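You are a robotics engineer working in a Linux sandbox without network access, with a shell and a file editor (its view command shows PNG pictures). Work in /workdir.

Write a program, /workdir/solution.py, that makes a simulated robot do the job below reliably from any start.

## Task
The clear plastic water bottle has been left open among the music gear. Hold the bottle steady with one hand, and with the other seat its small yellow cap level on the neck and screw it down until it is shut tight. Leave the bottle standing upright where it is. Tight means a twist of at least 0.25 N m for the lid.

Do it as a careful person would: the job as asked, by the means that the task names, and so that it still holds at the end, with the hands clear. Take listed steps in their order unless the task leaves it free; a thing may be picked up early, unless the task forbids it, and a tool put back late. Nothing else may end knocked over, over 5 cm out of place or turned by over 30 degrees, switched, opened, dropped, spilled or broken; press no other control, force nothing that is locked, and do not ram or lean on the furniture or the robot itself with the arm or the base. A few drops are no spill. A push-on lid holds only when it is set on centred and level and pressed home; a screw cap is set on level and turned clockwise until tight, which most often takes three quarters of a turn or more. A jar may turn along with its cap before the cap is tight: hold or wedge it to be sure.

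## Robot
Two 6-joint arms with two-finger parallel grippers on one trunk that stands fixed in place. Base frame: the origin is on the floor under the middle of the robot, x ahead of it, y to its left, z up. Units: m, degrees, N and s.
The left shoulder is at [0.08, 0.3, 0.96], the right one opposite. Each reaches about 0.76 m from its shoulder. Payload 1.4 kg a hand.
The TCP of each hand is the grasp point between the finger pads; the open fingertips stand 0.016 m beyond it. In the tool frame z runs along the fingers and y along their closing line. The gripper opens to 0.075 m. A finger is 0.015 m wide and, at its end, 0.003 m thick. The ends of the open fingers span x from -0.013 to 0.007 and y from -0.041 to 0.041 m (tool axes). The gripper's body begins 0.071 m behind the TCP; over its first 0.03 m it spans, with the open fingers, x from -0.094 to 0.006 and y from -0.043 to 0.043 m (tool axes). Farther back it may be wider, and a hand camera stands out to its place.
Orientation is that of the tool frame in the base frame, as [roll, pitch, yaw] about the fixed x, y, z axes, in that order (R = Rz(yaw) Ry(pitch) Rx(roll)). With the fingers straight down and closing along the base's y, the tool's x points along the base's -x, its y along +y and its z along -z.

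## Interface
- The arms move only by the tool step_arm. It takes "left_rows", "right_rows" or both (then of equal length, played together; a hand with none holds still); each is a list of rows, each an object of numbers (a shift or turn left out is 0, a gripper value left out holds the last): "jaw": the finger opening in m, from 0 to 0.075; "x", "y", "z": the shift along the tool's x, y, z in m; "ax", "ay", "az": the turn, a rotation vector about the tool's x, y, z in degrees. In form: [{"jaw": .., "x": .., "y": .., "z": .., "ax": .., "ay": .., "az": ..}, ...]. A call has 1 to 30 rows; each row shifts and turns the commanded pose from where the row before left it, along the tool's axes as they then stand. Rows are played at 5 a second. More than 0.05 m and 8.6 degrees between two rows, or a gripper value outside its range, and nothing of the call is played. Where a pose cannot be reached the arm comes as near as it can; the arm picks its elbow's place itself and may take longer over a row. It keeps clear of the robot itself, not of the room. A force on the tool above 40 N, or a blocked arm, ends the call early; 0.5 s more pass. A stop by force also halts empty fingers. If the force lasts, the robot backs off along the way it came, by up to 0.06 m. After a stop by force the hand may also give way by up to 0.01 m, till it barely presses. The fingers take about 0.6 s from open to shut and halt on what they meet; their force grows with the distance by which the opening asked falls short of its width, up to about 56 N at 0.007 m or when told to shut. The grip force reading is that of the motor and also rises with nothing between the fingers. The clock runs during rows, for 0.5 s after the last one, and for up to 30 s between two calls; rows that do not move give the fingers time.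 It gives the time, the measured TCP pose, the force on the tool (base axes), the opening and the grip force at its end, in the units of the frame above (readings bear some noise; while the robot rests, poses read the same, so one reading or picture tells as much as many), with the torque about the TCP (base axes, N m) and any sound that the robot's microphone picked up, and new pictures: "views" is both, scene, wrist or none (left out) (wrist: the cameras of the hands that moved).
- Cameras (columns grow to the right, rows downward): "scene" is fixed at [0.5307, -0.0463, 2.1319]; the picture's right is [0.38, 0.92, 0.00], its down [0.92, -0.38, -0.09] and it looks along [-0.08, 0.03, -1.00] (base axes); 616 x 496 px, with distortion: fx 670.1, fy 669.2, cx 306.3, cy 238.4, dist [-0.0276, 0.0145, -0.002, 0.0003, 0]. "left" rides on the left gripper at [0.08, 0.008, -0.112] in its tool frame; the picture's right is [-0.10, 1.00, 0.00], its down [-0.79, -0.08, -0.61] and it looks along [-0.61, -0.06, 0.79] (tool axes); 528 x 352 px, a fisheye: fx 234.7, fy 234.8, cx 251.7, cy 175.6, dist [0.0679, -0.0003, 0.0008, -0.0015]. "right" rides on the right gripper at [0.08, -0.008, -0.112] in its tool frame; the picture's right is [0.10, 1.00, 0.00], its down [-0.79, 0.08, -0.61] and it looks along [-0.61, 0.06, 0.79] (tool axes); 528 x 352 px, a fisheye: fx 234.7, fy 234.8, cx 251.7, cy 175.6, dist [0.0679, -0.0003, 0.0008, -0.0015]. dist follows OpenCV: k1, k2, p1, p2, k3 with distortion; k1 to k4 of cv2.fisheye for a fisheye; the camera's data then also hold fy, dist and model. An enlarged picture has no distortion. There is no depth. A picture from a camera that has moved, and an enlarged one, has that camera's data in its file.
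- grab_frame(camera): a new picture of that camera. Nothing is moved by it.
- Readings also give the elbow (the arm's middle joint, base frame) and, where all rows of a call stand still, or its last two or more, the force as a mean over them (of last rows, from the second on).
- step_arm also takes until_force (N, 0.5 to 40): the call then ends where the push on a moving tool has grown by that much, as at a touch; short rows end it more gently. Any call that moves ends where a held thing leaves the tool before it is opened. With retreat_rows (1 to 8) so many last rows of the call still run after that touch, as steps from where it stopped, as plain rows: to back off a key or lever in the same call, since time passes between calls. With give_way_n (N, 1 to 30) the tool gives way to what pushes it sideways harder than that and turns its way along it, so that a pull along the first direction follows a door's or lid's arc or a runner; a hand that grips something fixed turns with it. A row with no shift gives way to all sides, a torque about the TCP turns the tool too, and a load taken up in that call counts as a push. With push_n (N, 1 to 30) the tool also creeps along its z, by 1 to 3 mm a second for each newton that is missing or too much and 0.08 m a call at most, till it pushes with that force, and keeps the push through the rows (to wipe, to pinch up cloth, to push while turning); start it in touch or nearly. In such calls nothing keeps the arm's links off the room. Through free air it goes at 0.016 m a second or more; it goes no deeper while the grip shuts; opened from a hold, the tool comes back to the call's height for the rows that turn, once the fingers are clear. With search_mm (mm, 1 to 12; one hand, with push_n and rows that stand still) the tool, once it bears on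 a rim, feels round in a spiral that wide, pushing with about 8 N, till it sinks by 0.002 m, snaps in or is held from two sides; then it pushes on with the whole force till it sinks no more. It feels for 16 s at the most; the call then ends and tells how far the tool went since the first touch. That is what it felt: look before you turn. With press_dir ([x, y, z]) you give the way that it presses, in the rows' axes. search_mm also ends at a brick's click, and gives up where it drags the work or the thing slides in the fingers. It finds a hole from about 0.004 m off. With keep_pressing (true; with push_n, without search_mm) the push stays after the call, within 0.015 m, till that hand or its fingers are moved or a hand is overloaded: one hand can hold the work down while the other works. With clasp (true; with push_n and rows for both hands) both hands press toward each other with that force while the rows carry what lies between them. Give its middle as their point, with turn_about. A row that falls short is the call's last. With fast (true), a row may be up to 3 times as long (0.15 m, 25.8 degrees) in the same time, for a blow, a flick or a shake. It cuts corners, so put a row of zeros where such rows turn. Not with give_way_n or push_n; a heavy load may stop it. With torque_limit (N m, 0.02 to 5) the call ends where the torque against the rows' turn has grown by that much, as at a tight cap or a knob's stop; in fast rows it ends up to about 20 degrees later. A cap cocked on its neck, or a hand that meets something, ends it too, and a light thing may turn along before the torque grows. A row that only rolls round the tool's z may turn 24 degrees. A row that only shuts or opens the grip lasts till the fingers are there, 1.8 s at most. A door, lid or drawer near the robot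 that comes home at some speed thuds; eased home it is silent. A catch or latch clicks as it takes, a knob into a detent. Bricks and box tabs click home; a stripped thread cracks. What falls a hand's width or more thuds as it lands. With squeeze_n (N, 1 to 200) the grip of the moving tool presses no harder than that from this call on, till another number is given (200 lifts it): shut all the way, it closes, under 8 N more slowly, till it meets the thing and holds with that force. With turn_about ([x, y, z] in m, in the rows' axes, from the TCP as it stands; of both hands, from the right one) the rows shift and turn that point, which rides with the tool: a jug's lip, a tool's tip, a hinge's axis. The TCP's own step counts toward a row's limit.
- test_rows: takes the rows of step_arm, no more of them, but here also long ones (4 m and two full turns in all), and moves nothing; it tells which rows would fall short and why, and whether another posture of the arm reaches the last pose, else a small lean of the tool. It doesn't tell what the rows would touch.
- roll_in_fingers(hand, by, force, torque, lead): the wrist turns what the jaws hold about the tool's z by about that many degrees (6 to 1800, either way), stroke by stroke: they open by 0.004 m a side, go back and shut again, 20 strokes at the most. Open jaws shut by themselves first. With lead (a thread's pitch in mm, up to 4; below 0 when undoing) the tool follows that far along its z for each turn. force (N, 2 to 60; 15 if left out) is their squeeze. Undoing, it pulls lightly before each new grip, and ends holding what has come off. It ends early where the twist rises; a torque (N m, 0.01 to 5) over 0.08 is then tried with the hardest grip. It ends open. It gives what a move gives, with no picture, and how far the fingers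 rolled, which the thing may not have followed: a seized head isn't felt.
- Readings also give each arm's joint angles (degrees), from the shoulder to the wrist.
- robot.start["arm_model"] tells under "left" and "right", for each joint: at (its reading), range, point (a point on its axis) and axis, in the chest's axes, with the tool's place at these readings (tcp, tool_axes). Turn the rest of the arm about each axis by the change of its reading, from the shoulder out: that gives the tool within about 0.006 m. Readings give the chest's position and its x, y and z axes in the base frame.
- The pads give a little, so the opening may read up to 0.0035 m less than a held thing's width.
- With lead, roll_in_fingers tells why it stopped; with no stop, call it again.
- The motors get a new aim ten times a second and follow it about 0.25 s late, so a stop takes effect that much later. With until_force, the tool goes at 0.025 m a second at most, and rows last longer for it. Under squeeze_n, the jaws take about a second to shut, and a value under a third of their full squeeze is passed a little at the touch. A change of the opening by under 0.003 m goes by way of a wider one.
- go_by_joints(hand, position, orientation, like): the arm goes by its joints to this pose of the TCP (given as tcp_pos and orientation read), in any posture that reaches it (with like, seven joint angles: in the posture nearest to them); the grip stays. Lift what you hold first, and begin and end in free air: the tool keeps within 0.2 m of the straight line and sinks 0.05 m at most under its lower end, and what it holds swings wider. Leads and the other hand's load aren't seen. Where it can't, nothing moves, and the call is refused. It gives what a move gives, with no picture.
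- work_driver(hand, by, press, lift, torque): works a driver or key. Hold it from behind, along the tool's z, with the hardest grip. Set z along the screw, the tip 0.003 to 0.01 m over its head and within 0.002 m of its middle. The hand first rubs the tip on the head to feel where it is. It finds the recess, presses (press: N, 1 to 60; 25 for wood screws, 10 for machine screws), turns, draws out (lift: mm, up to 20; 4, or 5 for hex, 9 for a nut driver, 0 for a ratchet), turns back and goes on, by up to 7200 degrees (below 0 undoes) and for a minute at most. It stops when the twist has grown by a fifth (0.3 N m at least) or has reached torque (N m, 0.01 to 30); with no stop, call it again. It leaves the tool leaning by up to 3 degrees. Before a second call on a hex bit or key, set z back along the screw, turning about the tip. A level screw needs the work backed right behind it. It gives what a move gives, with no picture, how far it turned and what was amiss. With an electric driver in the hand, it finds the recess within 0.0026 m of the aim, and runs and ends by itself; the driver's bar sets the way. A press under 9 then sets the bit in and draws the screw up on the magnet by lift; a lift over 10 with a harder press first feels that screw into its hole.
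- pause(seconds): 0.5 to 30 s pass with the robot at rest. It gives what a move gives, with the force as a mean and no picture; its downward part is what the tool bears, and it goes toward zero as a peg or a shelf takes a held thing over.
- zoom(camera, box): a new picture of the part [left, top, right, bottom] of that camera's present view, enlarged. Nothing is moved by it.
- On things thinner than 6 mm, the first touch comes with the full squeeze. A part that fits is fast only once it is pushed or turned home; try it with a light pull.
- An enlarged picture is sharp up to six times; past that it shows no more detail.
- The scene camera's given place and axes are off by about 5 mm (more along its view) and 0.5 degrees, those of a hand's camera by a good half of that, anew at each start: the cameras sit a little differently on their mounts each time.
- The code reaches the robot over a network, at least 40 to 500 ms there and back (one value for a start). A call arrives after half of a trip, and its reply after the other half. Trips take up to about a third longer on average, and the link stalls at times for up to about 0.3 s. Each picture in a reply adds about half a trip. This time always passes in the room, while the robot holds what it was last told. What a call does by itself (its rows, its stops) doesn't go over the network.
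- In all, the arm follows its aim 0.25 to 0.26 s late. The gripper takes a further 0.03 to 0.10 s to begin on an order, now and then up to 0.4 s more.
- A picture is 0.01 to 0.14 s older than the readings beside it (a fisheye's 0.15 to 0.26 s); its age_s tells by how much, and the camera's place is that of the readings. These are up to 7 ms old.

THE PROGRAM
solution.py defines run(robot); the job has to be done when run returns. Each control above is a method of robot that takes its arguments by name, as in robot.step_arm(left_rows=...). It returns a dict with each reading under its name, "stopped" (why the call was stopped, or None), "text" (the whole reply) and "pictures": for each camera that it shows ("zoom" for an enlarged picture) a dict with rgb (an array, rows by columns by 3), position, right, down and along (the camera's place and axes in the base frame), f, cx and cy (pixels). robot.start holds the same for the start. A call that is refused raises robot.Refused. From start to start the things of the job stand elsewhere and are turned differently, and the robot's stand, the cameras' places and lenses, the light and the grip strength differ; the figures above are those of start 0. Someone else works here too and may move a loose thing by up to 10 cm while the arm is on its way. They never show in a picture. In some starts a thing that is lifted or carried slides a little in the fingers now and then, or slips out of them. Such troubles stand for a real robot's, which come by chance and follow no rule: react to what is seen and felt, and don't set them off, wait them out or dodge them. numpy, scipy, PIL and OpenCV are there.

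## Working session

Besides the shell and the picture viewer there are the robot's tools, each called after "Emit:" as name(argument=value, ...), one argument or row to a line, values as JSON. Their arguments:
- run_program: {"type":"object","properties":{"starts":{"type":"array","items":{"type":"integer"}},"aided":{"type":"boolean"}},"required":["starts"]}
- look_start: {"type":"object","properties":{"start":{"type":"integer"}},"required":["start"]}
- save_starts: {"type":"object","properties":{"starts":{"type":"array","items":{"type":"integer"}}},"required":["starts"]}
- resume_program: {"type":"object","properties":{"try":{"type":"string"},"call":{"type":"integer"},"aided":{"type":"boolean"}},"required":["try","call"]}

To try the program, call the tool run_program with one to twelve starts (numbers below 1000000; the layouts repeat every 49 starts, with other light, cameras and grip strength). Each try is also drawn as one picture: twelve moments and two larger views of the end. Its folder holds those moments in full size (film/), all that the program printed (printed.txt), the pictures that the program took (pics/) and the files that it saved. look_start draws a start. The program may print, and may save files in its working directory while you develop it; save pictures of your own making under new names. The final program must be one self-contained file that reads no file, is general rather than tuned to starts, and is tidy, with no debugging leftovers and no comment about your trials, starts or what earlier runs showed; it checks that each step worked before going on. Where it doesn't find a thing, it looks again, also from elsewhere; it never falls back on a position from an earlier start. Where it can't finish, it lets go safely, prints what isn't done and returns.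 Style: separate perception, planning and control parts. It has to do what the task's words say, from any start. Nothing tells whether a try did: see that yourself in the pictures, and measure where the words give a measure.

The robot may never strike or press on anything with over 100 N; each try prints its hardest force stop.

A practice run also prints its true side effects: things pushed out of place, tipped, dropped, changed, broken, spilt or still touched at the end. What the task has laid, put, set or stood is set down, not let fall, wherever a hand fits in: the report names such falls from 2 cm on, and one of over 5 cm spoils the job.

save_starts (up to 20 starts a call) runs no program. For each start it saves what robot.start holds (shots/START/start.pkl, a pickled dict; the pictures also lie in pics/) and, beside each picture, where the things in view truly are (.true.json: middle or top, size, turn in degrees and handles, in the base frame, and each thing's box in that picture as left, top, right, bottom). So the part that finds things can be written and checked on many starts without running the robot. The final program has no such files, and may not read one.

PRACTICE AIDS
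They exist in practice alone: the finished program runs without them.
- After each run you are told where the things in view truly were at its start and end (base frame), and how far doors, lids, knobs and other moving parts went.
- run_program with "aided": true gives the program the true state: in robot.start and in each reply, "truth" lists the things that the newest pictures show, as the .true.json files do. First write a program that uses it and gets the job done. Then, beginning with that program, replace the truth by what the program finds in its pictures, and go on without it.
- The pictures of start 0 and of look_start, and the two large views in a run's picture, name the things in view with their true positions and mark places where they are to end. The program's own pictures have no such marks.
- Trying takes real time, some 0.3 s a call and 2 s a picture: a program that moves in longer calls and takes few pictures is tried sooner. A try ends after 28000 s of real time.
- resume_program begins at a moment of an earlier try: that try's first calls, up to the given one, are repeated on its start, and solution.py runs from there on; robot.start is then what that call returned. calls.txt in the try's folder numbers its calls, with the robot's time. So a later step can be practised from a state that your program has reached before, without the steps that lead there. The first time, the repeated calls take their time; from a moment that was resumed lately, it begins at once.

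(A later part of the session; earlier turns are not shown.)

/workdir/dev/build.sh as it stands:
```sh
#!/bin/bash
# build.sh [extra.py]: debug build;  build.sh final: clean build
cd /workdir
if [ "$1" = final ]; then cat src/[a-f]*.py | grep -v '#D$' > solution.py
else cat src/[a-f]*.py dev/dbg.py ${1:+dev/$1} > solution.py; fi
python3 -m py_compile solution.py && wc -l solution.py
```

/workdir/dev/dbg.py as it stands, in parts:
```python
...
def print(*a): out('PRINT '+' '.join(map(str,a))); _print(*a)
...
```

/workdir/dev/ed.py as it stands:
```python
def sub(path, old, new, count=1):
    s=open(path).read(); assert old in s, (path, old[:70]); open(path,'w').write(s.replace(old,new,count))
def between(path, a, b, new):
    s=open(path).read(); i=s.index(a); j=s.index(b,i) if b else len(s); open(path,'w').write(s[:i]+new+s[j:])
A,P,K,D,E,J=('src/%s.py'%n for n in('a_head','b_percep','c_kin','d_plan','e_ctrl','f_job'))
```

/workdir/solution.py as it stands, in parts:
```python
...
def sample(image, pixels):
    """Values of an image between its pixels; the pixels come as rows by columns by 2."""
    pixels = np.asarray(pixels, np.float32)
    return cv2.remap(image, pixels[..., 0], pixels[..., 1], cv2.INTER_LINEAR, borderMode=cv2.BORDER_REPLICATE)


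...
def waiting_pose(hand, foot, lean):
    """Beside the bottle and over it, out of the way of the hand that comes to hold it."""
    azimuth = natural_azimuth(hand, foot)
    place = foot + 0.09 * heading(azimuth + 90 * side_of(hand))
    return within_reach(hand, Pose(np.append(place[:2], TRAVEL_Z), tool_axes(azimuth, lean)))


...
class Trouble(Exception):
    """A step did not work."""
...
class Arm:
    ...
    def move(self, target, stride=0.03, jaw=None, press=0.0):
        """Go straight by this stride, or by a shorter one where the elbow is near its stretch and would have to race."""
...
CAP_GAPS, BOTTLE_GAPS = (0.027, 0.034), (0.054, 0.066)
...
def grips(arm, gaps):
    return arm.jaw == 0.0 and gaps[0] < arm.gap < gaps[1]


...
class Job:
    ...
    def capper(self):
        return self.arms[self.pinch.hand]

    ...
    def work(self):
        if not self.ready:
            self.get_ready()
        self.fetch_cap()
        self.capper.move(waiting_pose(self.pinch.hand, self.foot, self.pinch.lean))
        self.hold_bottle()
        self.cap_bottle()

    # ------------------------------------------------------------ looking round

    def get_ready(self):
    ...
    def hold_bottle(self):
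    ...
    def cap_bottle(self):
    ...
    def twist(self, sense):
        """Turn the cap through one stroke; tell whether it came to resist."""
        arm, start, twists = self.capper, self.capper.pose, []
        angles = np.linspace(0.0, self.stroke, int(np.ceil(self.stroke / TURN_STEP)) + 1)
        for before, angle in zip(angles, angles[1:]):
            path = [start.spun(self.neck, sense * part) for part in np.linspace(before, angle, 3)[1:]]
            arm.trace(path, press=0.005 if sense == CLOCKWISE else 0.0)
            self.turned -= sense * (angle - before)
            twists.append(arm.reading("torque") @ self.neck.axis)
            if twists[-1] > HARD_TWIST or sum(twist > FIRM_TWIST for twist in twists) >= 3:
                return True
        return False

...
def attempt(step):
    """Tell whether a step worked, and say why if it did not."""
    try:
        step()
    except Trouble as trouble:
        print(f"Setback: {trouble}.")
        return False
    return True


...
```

Emit:
run_program(
  starts=[424851,590374,865759,61279,762324,414572,97993,266556,196488,611636,767849,410606],
)

```text
start 424851: the program ran to its end; ended at 246 s after 192 calls; force stops 0; side effects: none; picture: runs/051_start424851/film.png
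truly, at the start (base frame, m): water bottle middle [0.557, 0.016, 0.856], turned -46.0 degrees; tape record key middle [0.443, 0.342, 0.793], slid to -0.0 (shut 0.0, open 0.002); tape play key middle [0.466, 0.319, 0.793], slid to -0.0 (shut 0.0, open 0.002); tape rewind key middle [0.489, 0.296, 0.793], slid to -0.0 (shut 0.0, open 0.002); tape stop key middle [0.511, 0.274, 0.793], slid to -0.0 (shut 0.0, open 0.002); tape recorder lid middle [0.535, 0.365, 0.807], turned to -0.0 degrees (shut 0.0, open 100.0); cassette middle [0.354, 0.438, 0.756], turned -37.0 degrees; tape recorder middle [0.552, 0.382, 0.778], turned -45.0 degrees; cassette middle [0.421, 0.506, 0.756], turned -46.0 degrees; marker pen middle [0.661, 0.301, 0.759], turned 40.0 degrees; velvet record brush middle [0.629, 0.163, 0.763], turned -35.0 degrees; cassette middle [0.488, 0.573, 0.756], turned -55.0 degrees; sponge middle [0.23, 0.541, 0.766]; lid middle [0.615, -0.049, 0.756], turned -45.0 degrees; rechargeable battery middle [0.269, 0.61, 0.757], turned -5.0 degrees; rechargeable battery middle [0.289, 0.656, 0.757], turned -35.0 degrees
truly, at the end (base frame, m): water bottle middle [0.554, 0.012, 0.856], turned -47.0 degrees; tape record key middle [0.443, 0.342, 0.793], slid to -0.0 (shut 0.0, open 0.002); tape play key middle [0.466, 0.319, 0.793], slid to -0.0 (shut 0.0, open 0.002); tape rewind key middle [0.489, 0.296, 0.793], slid to -0.0 (shut 0.0, open 0.002); tape stop key middle [0.511, 0.274, 0.793], slid to -0.0 (shut 0.0, open 0.002); lid middle [0.554, 0.012, 0.96], turned 37.0 degrees; tape recorder lid middle [0.535, 0.365, 0.807], turned to -0.0 degrees (shut 0.0, open 100.0); cassette middle [0.354, 0.438, 0.756], turned -37.0 degrees; tape recorder middle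 [0.552, 0.382, 0.778], turned -45.0 degrees; cassette middle [0.421, 0.506, 0.756], turned -46.0 degrees; velvet record brush middle [0.629, 0.163, 0.763], turned -35.0 degrees; marker pen middle [0.661, 0.301, 0.759], turned 40.0 degrees; sponge middle [0.23, 0.541, 0.766]
truly, parts that move: tape record key slides from 0 (shut) to 2 (open) mm: -0 at the start, -0 to -0 on the way, -0 at the end; tape play key slides from 0 (shut) to 2 (open) mm: -0 at the start, -0 to -0 on the way, -0 at the end; tape rewind key slides from 0 (shut) to 2 (open) mm: -0 at the start, -0 to -0 on the way, -0 at the end; tape stop key slides from 0 (shut) to 2 (open) mm: -0 at the start, -0 to -0 on the way, -0 at the end; tape recorder lid turns from 0 (shut) to 100 (open) degrees: -0 at the start, -0 to -0 on the way, -0 at the end; speed switch slides from 0 (shut) to 30 (open) mm: 0 at the start, 0 to 0 on the way, 0 at the end; record player start key slides from 0 (shut) to 2 (open) mm: -0 at the start, -0 to -0 on the way, -0 at the end; record player volume knob turns from -140 (shut) to 140 (open) degrees: -140 at the start, -140 to -140 on the way, -140 at the end
The cap is screwed on tight.
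The bottle stands free.

start 590374: the program ran to its end; ended at 348 s after 260 calls; force stops 0; side effects: none; picture: runs/051_start590374/film.png
truly, at the start (base frame, m): water bottle middle [0.509, 0.014, 0.856], turned 107.0 degrees; tape play key middle [0.466, 0.39, 0.793], slid to -0.0 (shut 0.0, open 0.002); tape rewind key middle [0.489, 0.367, 0.793], slid to -0.0 (shut 0.0, open 0.002); tape record key middle [0.443, 0.412, 0.793], slid to -0.0 (shut 0.0, open 0.002); tape stop key middle [0.511, 0.344, 0.793], slid to -0.0 (shut 0.0, open 0.002); tape recorder lid middle [0.535, 0.436, 0.807], turned to -0.0 degrees (shut 0.0, open 100.0); tape recorder middle [0.552, 0.453, 0.778], turned -45.0 degrees; cassette middle [0.354, 0.509, 0.756], turned -37.0 degrees; velvet record brush middle [0.629, 0.233, 0.763], turned -35.0 degrees; cassette middle [0.421, 0.576, 0.756], turned -46.0 degrees; marker pen middle [0.661, 0.371, 0.759], turned 40.0 degrees; sponge middle [0.23, 0.612, 0.766]; cassette middle [0.488, 0.643, 0.756], turned -55.0 degrees; lid middle [0.615, 0.021, 0.756], turned -45.0 degrees; top desk drawers desk drawer middle [0.425, 0.255, 0.504], slid to 0.0 (shut 0.0, open 0.385)
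truly, at the end (base frame, m): water bottle middle [0.507, 0.012, 0.856], turned 108.0 degrees; lid middle [0.507, 0.012, 0.96], turned 53.0 degrees; tape rewind key middle [0.489, 0.367, 0.793], slid to -0.0 (shut 0.0, open 0.002); tape play key middle [0.466, 0.39, 0.793], slid to -0.0 (shut 0.0, open 0.002); tape stop key middle [0.511, 0.344, 0.793], slid to -0.0 (shut 0.0, open 0.002); tape record key middle [0.443, 0.412, 0.793], slid to -0.0 (shut 0.0, open 0.002); tape recorder lid middle [0.535, 0.436, 0.807], turned to -0.0 degrees (shut 0.0, open 100.0); cassette middle [0.354, 0.509, 0.756], turned -37.0 degrees; tape recorder middle [0.552, 0.453, 0.778], turned -45.0 degrees; velvet record brush middle [0.629, 0.233, 0.763], turned -35.0 degrees
truly, parts that move: tape play key slides from 0 (shut) to 2 (open) mm: -0 at the start, -0 to -0 on the way, -0 at the end; tape rewind key slides from 0 (shut) to 2 (open) mm: -0 at the start, -0 to -0 on the way, -0 at the end; tape record key slides from 0 (shut) to 2 (open) mm: -0 at the start, -0 to -0 on the way, -0 at the end; tape stop key slides from 0 (shut) to 2 (open) mm: -0 at the start, -0 to -0 on the way, -0 at the end; tape recorder lid turns from 0 (shut) to 100 (open) degrees: -0 at the start, -0 to -0 on the way, -0 at the end; top desk drawers desk drawer slides from 0 (shut) to 385 (open) mm: 0 at the start, 0 to 0 on the way, 0 at the end; speed switch slides from 0 (shut) to 30 (open) mm: 0 at the start, 0 to 0 on the way, 0 at the end; record player start key slides from 0 (shut) to 2 (open) mm: -0 at the start, -0 to -0 on the way, -0 at the end
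The cap is screwed on tight.
The bottle stands free.

start 865759: the program ran to its end; ended at 254 s after 196 calls; force stops 0; side effects: none; picture: runs/051_start865759/film.png
truly, at the start (base frame, m): water bottle middle [0.584, 0.044, 0.856], turned -145.0 degrees; tape record key middle [0.479, 0.377, 0.793], slid to -0.0 (shut 0.0, open 0.002); tape play key middle [0.501, 0.354, 0.793], slid to -0.0 (shut 0.0, open 0.002); tape rewind key middle [0.524, 0.332, 0.793], slid to -0.0 (shut 0.0, open 0.002); tape stop key middle [0.547, 0.309, 0.793], slid to -0.0 (shut 0.0, open 0.002); tape recorder lid middle [0.57, 0.401, 0.807], turned to -0.0 degrees (shut 0.0, open 100.0); cassette middle [0.389, 0.474, 0.756], turned -37.0 degrees; tape recorder middle [0.587, 0.417, 0.778], turned -45.0 degrees; cassette middle [0.456, 0.541, 0.756], turned -46.0 degrees; velvet record brush middle [0.665, 0.198, 0.763], turned -35.0 degrees; sponge middle [0.265, 0.576, 0.766]; marker pen middle [0.696, 0.336, 0.759], turned 40.0 degrees; cassette middle [0.523, 0.608, 0.756], turned -55.0 degrees; rechargeable battery middle [0.304, 0.645, 0.757], turned -5.0 degrees; top desk drawers desk drawer middle [0.46, 0.22, 0.504], slid to 0.0 (shut 0.0, open 0.385); lid middle [0.651, -0.014, 0.756], turned -45.0 degrees
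truly, at the end (base frame, m): water bottle middle [0.584, 0.044, 0.856], turned -150.0 degrees; lid middle [0.584, 0.044, 0.96], turned 27.0 degrees; tape record key middle [0.479, 0.377, 0.793], slid to -0.0 (shut 0.0, open 0.002); tape play key middle [0.501, 0.354, 0.793], slid to -0.0 (shut 0.0, open 0.002); tape rewind key middle [0.524, 0.332, 0.793], slid to -0.0 (shut 0.0, open 0.002); tape stop key middle [0.547, 0.309, 0.793], slid to -0.0 (shut 0.0, open 0.002); tape recorder lid middle [0.57, 0.401, 0.807], turned to -0.0 degrees (shut 0.0, open 100.0); cassette middle [0.389, 0.474, 0.756], turned -37.0 degrees; tape recorder middle [0.587, 0.417, 0.778], turned -45.0 degrees; velvet record brush middle [0.665, 0.198, 0.763], turned -35.0 degrees; cassette middle [0.456, 0.541, 0.756], turned -46.0 degrees
truly, parts that move: tape record key slides from 0 (shut) to 2 (open) mm: -0 at the start, -0 to -0 on the way, -0 at the end; tape play key slides from 0 (shut) to 2 (open) mm: -0 at the start, -0 to -0 on the way, -0 at the end; tape rewind key slides from 0 (shut) to 2 (open) mm: -0 at the start, -0 to -0 on the way, -0 at the end; tape stop key slides from 0 (shut) to 2 (open) mm: -0 at the start, -0 to -0 on the way, -0 at the end; tape recorder lid turns from 0 (shut) to 100 (open) degrees: -0 at the start, -0 to -0 on the way, -0 at the end; top desk drawers desk drawer slides from 0 (shut) to 385 (open) mm: 0 at the start, 0 to 0 on the way, 0 at the end; speed switch slides from 0 (shut) to 30 (open) mm: 0 at the start, 0 to 0 on the way, 0 at the end; record player start key slides from 0 (shut) to 2 (open) mm: -0 at the start, -0 to -0 on the way, -0 at the end
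The cap is screwed on tight.
The bottle stands free.

start 61279: the program ran to its end; ended at 254 s after 212 calls; force stops 0; side effects: none; picture: runs/051_start61279/film.png
truly, at the start (base frame, m): water bottle middle [0.429, -0.043, 0.856], turned 175.0 degrees; tape record key middle [0.443, 0.342, 0.793], slid to -0.0 (shut 0.0, open 0.002); tape play key middle [0.466, 0.319, 0.793], slid to -0.0 (shut 0.0, open 0.002); tape rewind key middle [0.489, 0.296, 0.793], slid to -0.0 (shut 0.0, open 0.002); tape stop key middle [0.511, 0.274, 0.793], slid to -0.0 (shut 0.0, open 0.002); tape recorder lid middle [0.535, 0.365, 0.807], turned to -0.0 degrees (shut 0.0, open 100.0); cassette middle [0.354, 0.438, 0.756], turned -37.0 degrees; tape recorder middle [0.552, 0.382, 0.778], turned -45.0 degrees; cassette middle [0.421, 0.506, 0.756], turned -46.0 degrees; marker pen middle [0.661, 0.301, 0.759], turned 40.0 degrees; velvet record brush middle [0.629, 0.163, 0.763], turned -35.0 degrees; cassette middle [0.488, 0.573, 0.756], turned -55.0 degrees; sponge middle [0.23, 0.541, 0.766]; lid middle [0.615, -0.049, 0.756], turned -45.0 degrees; rechargeable battery middle [0.269, 0.61, 0.757], turned -5.0 degrees; rechargeable battery middle [0.289, 0.656, 0.757], turned -35.0 degrees
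truly, at the end (base frame, m): water bottle middle [0.43, -0.043, 0.856], turned 173.0 degrees; lid middle [0.43, -0.043, 0.96], turned 69.0 degrees; tape record key middle [0.443, 0.342, 0.793], slid to -0.0 (shut 0.0, open 0.002); tape play key middle [0.466, 0.319, 0.793], slid to -0.0 (shut 0.0, open 0.002); tape rewind key middle [0.489, 0.296, 0.793], slid to -0.0 (shut 0.0, open 0.002); tape stop key middle [0.511, 0.274, 0.793], slid to -0.0 (shut 0.0, open 0.002); tape recorder lid middle [0.535, 0.365, 0.807], turned to -0.0 degrees (shut 0.0, open 100.0); cassette middle [0.354, 0.438, 0.756], turned -37.0 degrees; tape recorder middle [0.552, 0.382, 0.778], turned -45.0 degrees; cassette middle [0.421, 0.506, 0.756], turned -46.0 degrees; velvet record brush middle [0.629, 0.163, 0.763], turned -35.0 degrees; marker pen middle [0.661, 0.301, 0.759], turned 40.0 degrees; sponge middle [0.23, 0.541, 0.766]
truly, parts that move: tape record key slides from 0 (shut) to 2 (open) mm: -0 at the start, -0 to -0 on the way, -0 at the end; tape play key slides from 0 (shut) to 2 (open) mm: -0 at the start, -0 to -0 on the way, -0 at the end; tape rewind key slides from 0 (shut) to 2 (open) mm: -0 at the start, -0 to -0 on the way, -0 at the end; tape stop key slides from 0 (shut) to 2 (open) mm: -0 at the start, -0 to -0 on the way, -0 at the end; tape recorder lid turns from 0 (shut) to 100 (open) degrees: -0 at the start, -0 to -0 on the way, -0 at the end; speed switch slides from 0 (shut) to 30 (open) mm: 0 at the start, 0 to 0 on the way, 0 at the end; platter turns from 0 (shut) to 360 (open) degrees: -0 at the start, -0 to -0 on the way, -0 at the end; record player start key slides from 0 (shut) to 2 (open) mm: -0 at the start, -0 to -0 on the way, -0 at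 the end
The cap is screwed on tight.
The bottle stands free.

start 762324: the program ran to its end; ended at 439 s after 335 calls; force stops 0; side effects: none; picture: runs/051_start762324/film.png
truly, at the start (base frame, m): water bottle middle [0.506, 0.113, 0.856], turned 91.0 degrees; tape record key middle [0.479, 0.377, 0.793], slid to -0.0 (shut 0.0, open 0.002); tape play key middle [0.501, 0.354, 0.793], slid to -0.0 (shut 0.0, open 0.002); tape rewind key middle [0.524, 0.332, 0.793], slid to -0.0 (shut 0.0, open 0.002); tape stop key middle [0.547, 0.309, 0.793], slid to -0.0 (shut 0.0, open 0.002); tape recorder lid middle [0.57, 0.401, 0.807], turned to -0.0 degrees (shut 0.0, open 100.0); cassette middle [0.389, 0.474, 0.756], turned -37.0 degrees; tape recorder middle [0.587, 0.417, 0.778], turned -45.0 degrees; cassette middle [0.456, 0.541, 0.756], turned -46.0 degrees; velvet record brush middle [0.665, 0.198, 0.763], turned -35.0 degrees; marker pen middle [0.696, 0.336, 0.759], turned 40.0 degrees; sponge middle [0.265, 0.576, 0.766]; cassette middle [0.523, 0.608, 0.756], turned -55.0 degrees; rechargeable battery middle [0.304, 0.645, 0.757], turned -5.0 degrees; top desk drawers desk drawer middle [0.46, 0.22, 0.504], slid to 0.0 (shut 0.0, open 0.385); lid middle [0.651, -0.014, 0.756], turned -45.0 degrees
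truly, at the end (base frame, m): water bottle middle [0.508, 0.115, 0.856], turned 90.0 degrees; lid middle [0.508, 0.115, 0.96], turned 99.0 degrees; tape record key middle [0.479, 0.377, 0.793], slid to -0.0 (shut 0.0, open 0.002); tape play key middle [0.501, 0.354, 0.793], slid to -0.0 (shut 0.0, open 0.002); tape rewind key middle [0.524, 0.332, 0.793], slid to -0.0 (shut 0.0, open 0.002); tape stop key middle [0.547, 0.309, 0.793], slid to -0.0 (shut 0.0, open 0.002); tape recorder lid middle [0.57, 0.401, 0.807], turned to -0.0 degrees (shut 0.0, open 100.0); cassette middle [0.389, 0.474, 0.756], turned -37.0 degrees; tape recorder middle [0.587, 0.417, 0.778], turned -45.0 degrees; velvet record brush middle [0.665, 0.198, 0.763], turned -35.0 degrees; cassette middle [0.456, 0.541, 0.756], turned -46.0 degrees
truly, parts that move: tape record key slides from 0 (shut) to 2 (open) mm: -0 at the start, -0 to -0 on the way, -0 at the end; tape play key slides from 0 (shut) to 2 (open) mm: -0 at the start, -0 to -0 on the way, -0 at the end; tape rewind key slides from 0 (shut) to 2 (open) mm: -0 at the start, -0 to -0 on the way, -0 at the end; tape stop key slides from 0 (shut) to 2 (open) mm: -0 at the start, -0 to -0 on the way, -0 at the end; tape recorder lid turns from 0 (shut) to 100 (open) degrees: -0 at the start, -0 to -0 on the way, -0 at the end; top desk drawers desk drawer slides from 0 (shut) to 385 (open) mm: 0 at the start, 0 to 0 on the way, 0 at the end; speed switch slides from 0 (shut) to 30 (open) mm: 0 at the start, 0 to 0 on the way, 0 at the end; record player start key slides from 0 (shut) to 2 (open) mm: -0 at the start, -0 to -0 on the way, -0 at the end
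The cap is screwed on tight.
The bottle stands free.

start 414572: the program ran to its end; ended at 293 s after 188 calls; force stops 0; side effects: none; picture: runs/051_start414572/film.png
truly, at the start (base frame, m): water bottle middle [0.59, 0.129, 0.856], turned 48.0 degrees; tape record key middle [0.514, 0.412, 0.793], slid to -0.0 (shut 0.0, open 0.002); tape play key middle [0.537, 0.39, 0.793], slid to -0.0 (shut 0.0, open 0.002); tape rewind key middle [0.559, 0.367, 0.793], slid to -0.0 (shut 0.0, open 0.002); tape stop key middle [0.582, 0.344, 0.793], slid to -0.0 (shut 0.0, open 0.002); cassette middle [0.424, 0.509, 0.756], turned -37.0 degrees; tape recorder lid middle [0.606, 0.436, 0.807], turned to -0.0 degrees (shut 0.0, open 100.0); tape recorder middle [0.622, 0.453, 0.778], turned -45.0 degrees; cassette middle [0.491, 0.576, 0.756], turned -46.0 degrees; velvet record brush middle [0.7, 0.233, 0.763], turned -35.0 degrees; sponge middle [0.301, 0.612, 0.766]; marker pen middle [0.732, 0.371, 0.759], turned 40.0 degrees; top desk drawers desk drawer middle [0.495, 0.255, 0.504], slid to 0.0 (shut 0.0, open 0.385); cassette middle [0.559, 0.643, 0.756], turned -55.0 degrees; rechargeable battery middle [0.34, 0.681, 0.757], turned -5.0 degrees; lid middle [0.686, 0.021, 0.756], turned -45.0 degrees
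truly, at the end (base frame, m): water bottle middle [0.59, 0.128, 0.856], turned 45.0 degrees; lid middle [0.59, 0.128, 0.96], turned 39.0 degrees; tape rewind key middle [0.559, 0.367, 0.793], slid to -0.0 (shut 0.0, open 0.002); tape stop key middle [0.582, 0.344, 0.793], slid to -0.0 (shut 0.0, open 0.002); tape recorder lid middle [0.606, 0.436, 0.807], turned to -0.0 degrees (shut 0.0, open 100.0); cassette middle [0.424, 0.509, 0.756], turned -37.0 degrees; tape recorder middle [0.622, 0.453, 0.778], turned -45.0 degrees
truly, parts that move: tape record key slides from 0 (shut) to 2 (open) mm: -0 at the start, -0 to -0 on the way, -0 at the end; tape play key slides from 0 (shut) to 2 (open) mm: -0 at the start, -0 to -0 on the way, -0 at the end; tape rewind key slides from 0 (shut) to 2 (open) mm: -0 at the start, -0 to -0 on the way, -0 at the end; tape stop key slides from 0 (shut) to 2 (open) mm: -0 at the start, -0 to -0 on the way, -0 at the end; tape recorder lid turns from 0 (shut) to 100 (open) degrees: -0 at the start, -0 to -0 on the way, -0 at the end; top desk drawers desk drawer slides from 0 (shut) to 385 (open) mm: 0 at the start, 0 to 0 on the way, 0 at the end; speed switch slides from 0 (shut) to 30 (open) mm: 0 at the start, 0 to 0 on the way, 0 at the end; record player start key slides from 0 (shut) to 2 (open) mm: -0 at the start, -0 to -0 on the way, -0 at the end
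The cap is screwed on tight.
The bottle stands free.

start 97993: the program ran to its end; ended at 283 s after 214 calls; force stops 0; side effects: none; picture: runs/051_start97993/film.png
truly, at the start (base frame, m): water bottle middle [0.431, 0.04, 0.856], turned -140.0 degrees; tape play key middle [0.466, 0.39, 0.793], slid to -0.0 (shut 0.0, open 0.002); tape rewind key middle [0.489, 0.367, 0.793], slid to -0.0 (shut 0.0, open 0.002); tape record key middle [0.443, 0.412, 0.793], slid to -0.0 (shut 0.0, open 0.002); tape stop key middle [0.511, 0.344, 0.793], slid to -0.0 (shut 0.0, open 0.002); tape recorder lid middle [0.535, 0.436, 0.807], turned to -0.0 degrees (shut 0.0, open 100.0); tape recorder middle [0.552, 0.453, 0.778], turned -45.0 degrees; cassette middle [0.354, 0.509, 0.756], turned -37.0 degrees; velvet record brush middle [0.629, 0.233, 0.763], turned -35.0 degrees; marker pen middle [0.661, 0.371, 0.759], turned 40.0 degrees; cassette middle [0.421, 0.576, 0.756], turned -46.0 degrees; sponge middle [0.23, 0.612, 0.766]; cassette middle [0.488, 0.643, 0.756], turned -55.0 degrees; lid middle [0.615, 0.021, 0.756], turned -45.0 degrees; top desk drawers desk drawer middle [0.425, 0.255, 0.504], slid to 0.0 (shut 0.0, open 0.385)
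truly, at the end (base frame, m): water bottle middle [0.432, 0.04, 0.856], turned -146.0 degrees; lid middle [0.432, 0.04, 0.96], turned 88.0 degrees; tape rewind key middle [0.489, 0.367, 0.793], slid to -0.0 (shut 0.0, open 0.002); tape play key middle [0.466, 0.39, 0.793], slid to -0.0 (shut 0.0, open 0.002); tape stop key middle [0.511, 0.344, 0.793], slid to -0.0 (shut 0.0, open 0.002); tape record key middle [0.443, 0.412, 0.793], slid to -0.0 (shut 0.0, open 0.002); tape recorder lid middle [0.535, 0.436, 0.807], turned to -0.0 degrees (shut 0.0, open 100.0); cassette middle [0.354, 0.509, 0.756], turned -37.0 degrees; tape recorder middle [0.552, 0.453, 0.778], turned -45.0 degrees; velvet record brush middle [0.629, 0.233, 0.763], turned -35.0 degrees
truly, parts that move: tape play key slides from 0 (shut) to 2 (open) mm: -0 at the start, -0 to -0 on the way, -0 at the end; tape rewind key slides from 0 (shut) to 2 (open) mm: -0 at the start, -0 to -0 on the way, -0 at the end; tape record key slides from 0 (shut) to 2 (open) mm: -0 at the start, -0 to -0 on the way, -0 at the end; tape stop key slides from 0 (shut) to 2 (open) mm: -0 at the start, -0 to -0 on the way, -0 at the end; tape recorder lid turns from 0 (shut) to 100 (open) degrees: -0 at the start, -0 to -0 on the way, -0 at the end; top desk drawers desk drawer slides from 0 (shut) to 385 (open) mm: 0 at the start, 0 to 0 on the way, 0 at the end; speed switch slides from 0 (shut) to 30 (open) mm: 0 at the start, 0 to 0 on the way, 0 at the end; record player start key slides from 0 (shut) to 2 (open) mm: -0 at the start, -0 to -0 on the way, -0 at the end
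The cap is screwed on tight.
The bottle stands free.

start 266556: the program ran to its end; ended at 287 s after 197 calls; force stops 0; side effects: none; picture: runs/051_start266556/film.png
truly, at the start (base frame, m): water bottle middle [0.506, 0.126, 0.856], turned -32.0 degrees; tape play key middle [0.466, 0.39, 0.793], slid to -0.0 (shut 0.0, open 0.002); tape rewind key middle [0.489, 0.367, 0.793], slid to -0.0 (shut 0.0, open 0.002); tape record key middle [0.443, 0.412, 0.793], slid to -0.0 (shut 0.0, open 0.002); tape stop key middle [0.511, 0.344, 0.793], slid to -0.0 (shut 0.0, open 0.002); tape recorder lid middle [0.535, 0.436, 0.807], turned to -0.0 degrees (shut 0.0, open 100.0); tape recorder middle [0.552, 0.453, 0.778], turned -45.0 degrees; cassette middle [0.354, 0.509, 0.756], turned -37.0 degrees; velvet record brush middle [0.629, 0.233, 0.763], turned -35.0 degrees; marker pen middle [0.661, 0.371, 0.759], turned 40.0 degrees; cassette middle [0.421, 0.576, 0.756], turned -46.0 degrees; sponge middle [0.23, 0.612, 0.766]; lid middle [0.615, 0.021, 0.756], turned -45.0 degrees; cassette middle [0.488, 0.643, 0.756], turned -55.0 degrees; top desk drawers desk drawer middle [0.425, 0.255, 0.504], slid to 0.0 (shut 0.0, open 0.385); rechargeable battery middle [0.269, 0.681, 0.757], turned -5.0 degrees
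truly, at the end (base frame, m): water bottle middle [0.506, 0.124, 0.856], turned -35.0 degrees; lid middle [0.506, 0.124, 0.96], turned 78.0 degrees; tape rewind key middle [0.489, 0.367, 0.793], slid to -0.0 (shut 0.0, open 0.002); tape play key middle [0.466, 0.39, 0.793], slid to -0.0 (shut 0.0, open 0.002); tape stop key middle [0.511, 0.344, 0.793], slid to -0.0 (shut 0.0, open 0.002); tape record key middle [0.443, 0.412, 0.793], slid to -0.0 (shut 0.0, open 0.002); tape recorder lid middle [0.535, 0.436, 0.807], turned to -0.0 degrees (shut 0.0, open 100.0); cassette middle [0.354, 0.509, 0.756], turned -37.0 degrees; tape recorder middle [0.552, 0.453, 0.778], turned -45.0 degrees; velvet record brush middle [0.629, 0.233, 0.763], turned -35.0 degrees
truly, parts that move: tape play key slides from 0 (shut) to 2 (open) mm: -0 at the start, -0 to -0 on the way, -0 at the end; tape rewind key slides from 0 (shut) to 2 (open) mm: -0 at the start, -0 to -0 on the way, -0 at the end; tape record key slides from 0 (shut) to 2 (open) mm: -0 at the start, -0 to -0 on the way, -0 at the end; tape stop key slides from 0 (shut) to 2 (open) mm: -0 at the start, -0 to -0 on the way, -0 at the end; tape recorder lid turns from 0 (shut) to 100 (open) degrees: -0 at the start, -0 to -0 on the way, -0 at the end; top desk drawers desk drawer slides from 0 (shut) to 385 (open) mm: 0 at the start, 0 to 0 on the way, 0 at the end; record player start key slides from 0 (shut) to 2 (open) mm: -0 at the start, -0 to -0 on the way, -0 at the end; platter turns from 0 (shut) to 360 (open) degrees: -0 at the start, -0 to -0 on the way, -0 at the end
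The cap is screwed on tight.
The bottle stands free.

start 196488: the program ran to its end; ended at 220 s after 192 calls; force stops 0; side effects: none; picture: runs/051_start196488/film.png
truly, at the start (base frame, m): water bottle middle [0.424, -0.057, 0.856], turned 121.0 degrees; tape play key middle [0.431, 0.354, 0.793], slid to -0.0 (shut 0.0, open 0.002); tape rewind key middle [0.453, 0.332, 0.793], slid to -0.0 (shut 0.0, open 0.002); tape record key middle [0.408, 0.377, 0.793], slid to -0.0 (shut 0.0, open 0.002); tape stop key middle [0.476, 0.309, 0.793], slid to -0.0 (shut 0.0, open 0.002); tape recorder lid middle [0.5, 0.401, 0.807], turned to -0.0 degrees (shut 0.0, open 100.0); tape recorder middle [0.516, 0.417, 0.778], turned -45.0 degrees; cassette middle [0.318, 0.474, 0.756], turned -37.0 degrees; velvet record brush middle [0.594, 0.198, 0.763], turned -35.0 degrees; marker pen middle [0.626, 0.336, 0.759], turned 40.0 degrees; cassette middle [0.385, 0.541, 0.756], turned -46.0 degrees; cassette middle [0.453, 0.608, 0.756], turned -55.0 degrees; lid middle [0.58, -0.014, 0.756], turned -45.0 degrees; sponge middle [0.194, 0.576, 0.766]; top desk drawers desk drawer middle [0.389, 0.22, 0.504], slid to 0.0 (shut 0.0, open 0.385); cereal bowl middle [0.569, 0.689, 0.784], turned -45.0 degrees
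truly, at the end (base frame, m): water bottle middle [0.424, -0.057, 0.856], turned 112.0 degrees; lid middle [0.424, -0.057, 0.96], turned 60.0 degrees; tape rewind key middle [0.453, 0.332, 0.793], slid to -0.0 (shut 0.0, open 0.002); tape play key middle [0.431, 0.354, 0.793], slid to -0.0 (shut 0.0, open 0.002); tape stop key middle [0.476, 0.309, 0.793], slid to -0.0 (shut 0.0, open 0.002); tape record key middle [0.408, 0.377, 0.793], slid to -0.0 (shut 0.0, open 0.002); tape recorder lid middle [0.5, 0.401, 0.807], turned to -0.0 degrees (shut 0.0, open 100.0); tape recorder middle [0.516, 0.417, 0.778], turned -45.0 degrees; cassette middle [0.318, 0.474, 0.756], turned -37.0 degrees; velvet record brush middle [0.594, 0.198, 0.763], turned -35.0 degrees; marker pen middle [0.626, 0.336, 0.759], turned 40.0 degrees; cassette middle [0.385, 0.541, 0.756], turned -46.0 degrees
truly, parts that move: tape play key slides from 0 (shut) to 2 (open) mm: -0 at the start, -0 to -0 on the way, -0 at the end; tape rewind key slides from 0 (shut) to 2 (open) mm: -0 at the start, -0 to -0 on the way, -0 at the end; tape record key slides from 0 (shut) to 2 (open) mm: -0 at the start, -0 to -0 on the way, -0 at the end; tape stop key slides from 0 (shut) to 2 (open) mm: -0 at the start, -0 to -0 on the way, -0 at the end; tape recorder lid turns from 0 (shut) to 100 (open) degrees: -0 at the start, -0 to -0 on the way, -0 at the end; top desk drawers desk drawer slides from 0 (shut) to 385 (open) mm: 0 at the start, 0 to 0 on the way, 0 at the end; speed switch slides from 0 (shut) to 30 (open) mm: 0 at the start, 0 to 0 on the way, 0 at the end; record player start key slides from 0 (shut) to 2 (open) mm: -0 at the start, -0 to -0 on the way, -0 at the end
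The cap is screwed on tight.
The bottle stands free.

start 611636: the program ran to its end; ended at 306 s after 195 calls; force stops 0; side effects: none; picture: runs/051_start611636/film.png
truly, at the start (base frame, m): water bottle middle [0.532, 0.096, 0.856], turned 37.0 degrees; tape record key middle [0.479, 0.377, 0.793], slid to -0.0 (shut 0.0, open 0.002); tape play key middle [0.501, 0.354, 0.793], slid to -0.0 (shut 0.0, open 0.002); tape rewind key middle [0.524, 0.332, 0.793], slid to -0.0 (shut 0.0, open 0.002); tape stop key middle [0.547, 0.309, 0.793], slid to -0.0 (shut 0.0, open 0.002); tape recorder lid middle [0.57, 0.401, 0.807], turned to -0.0 degrees (shut 0.0, open 100.0); cassette middle [0.389, 0.474, 0.756], turned -37.0 degrees; tape recorder middle [0.587, 0.417, 0.778], turned -45.0 degrees; cassette middle [0.456, 0.541, 0.756], turned -46.0 degrees; velvet record brush middle [0.665, 0.198, 0.763], turned -35.0 degrees; sponge middle [0.265, 0.576, 0.766]; marker pen middle [0.696, 0.336, 0.759], turned 40.0 degrees; cassette middle [0.523, 0.608, 0.756], turned -55.0 degrees; rechargeable battery middle [0.304, 0.645, 0.757], turned -5.0 degrees; top desk drawers desk drawer middle [0.46, 0.22, 0.504], slid to 0.0 (shut 0.0, open 0.385); lid middle [0.651, -0.014, 0.756], turned -45.0 degrees
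truly, at the end (base frame, m): water bottle middle [0.533, 0.098, 0.856], turned 31.0 degrees; lid middle [0.533, 0.098, 0.96], turned 79.0 degrees; tape record key middle [0.479, 0.377, 0.793], slid to -0.0 (shut 0.0, open 0.002); tape play key middle [0.501, 0.354, 0.793], slid to -0.0 (shut 0.0, open 0.002); tape rewind key middle [0.524, 0.332, 0.793], slid to -0.0 (shut 0.0, open 0.002); tape stop key middle [0.547, 0.309, 0.793], slid to -0.0 (shut 0.0, open 0.002); tape recorder lid middle [0.57, 0.401, 0.807], turned to -0.0 degrees (shut 0.0, open 100.0); cassette middle [0.389, 0.474, 0.756], turned -37.0 degrees; tape recorder middle [0.587, 0.417, 0.778], turned -45.0 degrees; velvet record brush middle [0.665, 0.198, 0.763], turned -35.0 degrees; cassette middle [0.456, 0.541, 0.756], turned -46.0 degrees
truly, parts that move: tape record key slides from 0 (shut) to 2 (open) mm: -0 at the start, -0 to -0 on the way, -0 at the end; tape play key slides from 0 (shut) to 2 (open) mm: -0 at the start, -0 to -0 on the way, -0 at the end; tape rewind key slides from 0 (shut) to 2 (open) mm: -0 at the start, -0 to -0 on the way, -0 at the end; tape stop key slides from 0 (shut) to 2 (open) mm: -0 at the start, -0 to -0 on the way, -0 at the end; tape recorder lid turns from 0 (shut) to 100 (open) degrees: -0 at the start, -0 to -0 on the way, -0 at the end; top desk drawers desk drawer slides from 0 (shut) to 385 (open) mm: 0 at the start, 0 to 0 on the way, 0 at the end; speed switch slides from 0 (shut) to 30 (open) mm: 0 at the start, 0 to 0 on the way, 0 at the end; record player start key slides from 0 (shut) to 2 (open) mm: -0 at the start, -0 to -0 on the way, -0 at the end
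The cap is screwed on tight.
The bottle stands free.

start 767849: the program ran to its end; ended at 367 s after 236 calls; force stops 0; side effects: none; picture: runs/051_start767849/film.png
truly, at the start (base frame, m): water bottle middle [0.611, 0.055, 0.856], turned 135.0 degrees; tape record key middle [0.514, 0.412, 0.793], slid to -0.0 (shut 0.0, open 0.002); tape play key middle [0.537, 0.39, 0.793], slid to -0.0 (shut 0.0, open 0.002); tape rewind key middle [0.559, 0.367, 0.793], slid to -0.0 (shut 0.0, open 0.002); tape stop key middle [0.582, 0.344, 0.793], slid to -0.0 (shut 0.0, open 0.002); cassette middle [0.424, 0.509, 0.756], turned -37.0 degrees; tape recorder lid middle [0.606, 0.436, 0.807], turned to -0.0 degrees (shut 0.0, open 100.0); tape recorder middle [0.622, 0.453, 0.778], turned -45.0 degrees; cassette middle [0.491, 0.576, 0.756], turned -46.0 degrees; velvet record brush middle [0.7, 0.233, 0.763], turned -35.0 degrees; sponge middle [0.301, 0.612, 0.766]; marker pen middle [0.732, 0.371, 0.759], turned 40.0 degrees; top desk drawers desk drawer middle [0.495, 0.255, 0.504], slid to 0.0 (shut 0.0, open 0.385); cassette middle [0.559, 0.643, 0.756], turned -55.0 degrees; rechargeable battery middle [0.34, 0.681, 0.757], turned -5.0 degrees; lid middle [0.686, 0.021, 0.756], turned -45.0 degrees
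truly, at the end (base frame, m): water bottle middle [0.614, 0.054, 0.856], turned 128.0 degrees; lid middle [0.614, 0.054, 0.96], turned 15.0 degrees; tape record key middle [0.514, 0.412, 0.793], slid to -0.0 (shut 0.0, open 0.002); tape play key middle [0.537, 0.39, 0.793], slid to -0.0 (shut 0.0, open 0.002); tape rewind key middle [0.559, 0.367, 0.793], slid to -0.0 (shut 0.0, open 0.002); tape stop key middle [0.582, 0.344, 0.793], slid to -0.0 (shut 0.0, open 0.002); tape recorder lid middle [0.606, 0.436, 0.807], turned to -0.0 degrees (shut 0.0, open 100.0); cassette middle [0.424, 0.509, 0.756], turned -37.0 degrees; tape recorder middle [0.622, 0.453, 0.778], turned -45.0 degrees
truly, parts that move: tape record key slides from 0 (shut) to 2 (open) mm: -0 at the start, -0 to -0 on the way, -0 at the end; tape play key slides from 0 (shut) to 2 (open) mm: -0 at the start, -0 to -0 on the way, -0 at the end; tape rewind key slides from 0 (shut) to 2 (open) mm: -0 at the start, -0 to -0 on the way, -0 at the end; tape stop key slides from 0 (shut) to 2 (open) mm: -0 at the start, -0 to -0 on the way, -0 at the end; tape recorder lid turns from 0 (shut) to 100 (open) degrees: -0 at the start, -0 to -0 on the way, -0 at the end; top desk drawers desk drawer slides from 0 (shut) to 385 (open) mm: 0 at the start, 0 to 0 on the way, 0 at the end; record player start key slides from 0 (shut) to 2 (open) mm: -0 at the start, -0 to -0 on the way, -0 at the end; platter turns from 0 (shut) to 360 (open) degrees: -0 at the start, -0 to -0 on the way, -0 at the end
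The cap is screwed on tight.
The bottle stands free.

start 410606: the program ran to its end; ended at 374 s after 237 calls; force stops 0; side effects: none; picture: runs/051_start410606/film.png
truly, at the start (base frame, m): water bottle middle [0.594, 0.059, 0.856], turned -143.0 degrees; tape record key middle [0.479, 0.377, 0.793], slid to -0.0 (shut 0.0, open 0.002); tape play key middle [0.501, 0.354, 0.793], slid to -0.0 (shut 0.0, open 0.002); tape rewind key middle [0.524, 0.332, 0.793], slid to -0.0 (shut 0.0, open 0.002); tape stop key middle [0.547, 0.309, 0.793], slid to -0.0 (shut 0.0, open 0.002); tape recorder lid middle [0.57, 0.401, 0.807], turned to -0.0 degrees (shut 0.0, open 100.0); cassette middle [0.389, 0.474, 0.756], turned -37.0 degrees; tape recorder middle [0.587, 0.417, 0.778], turned -45.0 degrees; cassette middle [0.456, 0.541, 0.756], turned -46.0 degrees; velvet record brush middle [0.665, 0.198, 0.763], turned -35.0 degrees; marker pen middle [0.696, 0.336, 0.759], turned 40.0 degrees; sponge middle [0.265, 0.576, 0.766]; cassette middle [0.523, 0.608, 0.756], turned -55.0 degrees; rechargeable battery middle [0.304, 0.645, 0.757], turned -5.0 degrees; top desk drawers desk drawer middle [0.46, 0.22, 0.504], slid to 0.0 (shut 0.0, open 0.385); lid middle [0.651, -0.014, 0.756], turned -45.0 degrees
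truly, at the end (base frame, m): water bottle middle [0.594, 0.059, 0.856], turned -143.0 degrees; lid middle [0.594, 0.059, 0.96], turned 31.0 degrees; tape record key middle [0.479, 0.377, 0.793], slid to -0.0 (shut 0.0, open 0.002); tape play key middle [0.501, 0.354, 0.793], slid to -0.0 (shut 0.0, open 0.002); tape rewind key middle [0.524, 0.332, 0.793], slid to -0.0 (shut 0.0, open 0.002); tape stop key middle [0.547, 0.309, 0.793], slid to -0.0 (shut 0.0, open 0.002); tape recorder lid middle [0.57, 0.401, 0.807], turned to -0.0 degrees (shut 0.0, open 100.0); cassette middle [0.389, 0.474, 0.756], turned -37.0 degrees; tape recorder middle [0.587, 0.417, 0.778], turned -45.0 degrees; velvet record brush middle [0.665, 0.198, 0.763], turned -35.0 degrees; cassette middle [0.456, 0.541, 0.756], turned -46.0 degrees
truly, parts that move: tape record key slides from 0 (shut) to 2 (open) mm: -0 at the start, -0 to -0 on the way, -0 at the end; tape play key slides from 0 (shut) to 2 (open) mm: -0 at the start, -0 to -0 on the way, -0 at the end; tape rewind key slides from 0 (shut) to 2 (open) mm: -0 at the start, -0 to -0 on the way, -0 at the end; tape stop key slides from 0 (shut) to 2 (open) mm: -0 at the start, -0 to -0 on the way, -0 at the end; tape recorder lid turns from 0 (shut) to 100 (open) degrees: -0 at the start, -0 to -0 on the way, -0 at the end; top desk drawers desk drawer slides from 0 (shut) to 385 (open) mm: 0 at the start, 0 to 0 on the way, 0 at the end; speed switch slides from 0 (shut) to 30 (open) mm: 0 at the start, 0 to 0 on the way, 0 at the end; platter turns from 0 (shut) to 360 (open) degrees: -0 at the start, -0 to -0 on the way, -0 at the end
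The cap is screwed on tight.
The bottle stands free.
```

```bash
cd /workdir && cmp solution.py dev/cand_051.py && cp solution.py dev/safe_051.py && rm -rf /tmp/src_051 && cp -r src dev/src_051 && ls runs/051_start762324 runs/051_start762324/pics | head -20; ls runs/051_start762324/pics | wc -l
```

```text
runs/051_start762324:
calls.txt
film
film.png
pics
printed.txt
solution.py

runs/051_start762324/pics:
000_left.json
000_left.png
000_right.json
000_right.png
000_scene.json
000_scene.png
006_zoom.json
006_zoom.png
014_zoom.json
014_zoom.png
016_zoom.json
176
```

View /workdir/runs/051_start762324/film.png

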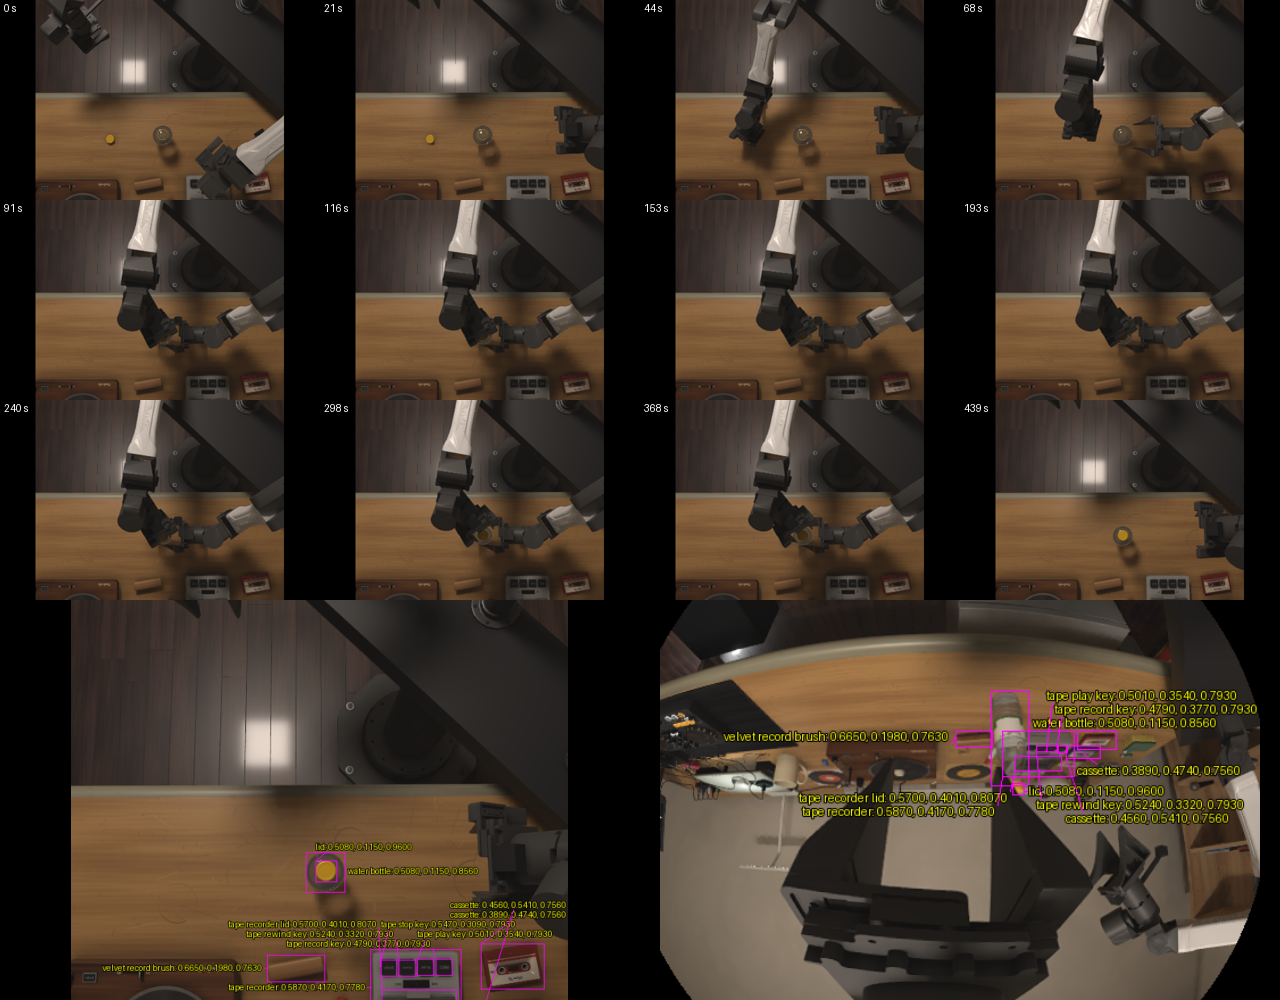

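```bash
cd /workdir && cat > /tmp/e.py <<'E'
import sys; sys.path.insert(0,'dev')
from ed import *
sub(J,'''        self.capper.move(waiting_pose(self.pinch.hand, self.foot, self.pinch.lean))
        self.hold_bottle()
        self.cap_bottle()
''','''        self.capper.move(waiting_pose(self.pinch.hand, self.foot, self.pinch.lean))
        if not self.cap_on and not grips(self.capper, CAP_GAPS):
            raise Trouble("the cap has slipped from the fingers")
        self.hold_bottle()
        self.cap_bottle()
''')
sub(J,'''        """Turn the cap through one stroke; tell whether it came to resist."""
''','''        """Turn the cap through one stroke; tell whether it came to resist."""
        if not grips(self.holder, BOTTLE_GAPS):
            raise Trouble("the bottle is no longer held")
''')
sub(J,'''    """Tell whether a step worked, and say why if it did not."""
    try:
        step()
    except Trouble as trouble:
''','''    """Tell whether a step worked, and say why if it did not. A fit that breaks down counts as a setback too."""
    try:
        step()
    except (Trouble, ValueError, cv2.error) as trouble:
''')
E
python3 /tmp/e.py && dev/build.sh final && diff dev/safe_051.py solution.py; python3 -c "
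import numpy as np; print(issubclass(np.linalg.LinAlgError,ValueError))
import random; random.seed(77); L=random.sample(range(49),49); S=[49*random.randrange(300,20000)+l for l in L]
for i in range(4): print(S[12*i:12*i+12],L[12*i:12*i+12])"
```

```text
1489 solution.py
1074a1075,1076
>         if not self.cap_on and not grips(self.capper, CAP_GAPS):
>             raise Trouble("the cap has slipped from the fingers")
1376a1379,1380
>         if not grips(self.holder, BOTTLE_GAPS):
>             raise Trouble("the bottle is no longer held")
1465c1469
<     """Tell whether a step worked, and say why if it did not."""
---
>     """Tell whether a step worked, and say why if it did not. A fit that breaks down counts as a setback too."""
1468c1472
<     except Trouble as trouble:
---
>     except (Trouble, ValueError, cv2.error) as trouble:
True
[142067, 878492, 185673, 451305, 728823, 901068, 209738, 578965, 865228, 105242, 663505, 949972] [16, 20, 12, 15, 46, 7, 18, 30, 35, 39, 45, 9]
[867242, 412612, 366569, 934202, 772976, 661188, 236822, 631782, 35257, 71056, 98587, 810798] [40, 32, 0, 17, 1, 31, 5, 25, 26, 6, 48, 44]
[78049, 589578, 709641, 203990, 425763, 823968, 918366, 799650, 104555, 771777, 167552, 251384] [41, 10, 23, 3, 2, 33, 8, 19, 38, 27, 21, 14]
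[493564, 867574, 162105, 42280, 794284, 581396, 681820, 938864, 15864, 114609, 787703, 249824] [36, 29, 13, 42, 43, 11, 34, 24, 37, 47, 28, 22]
```

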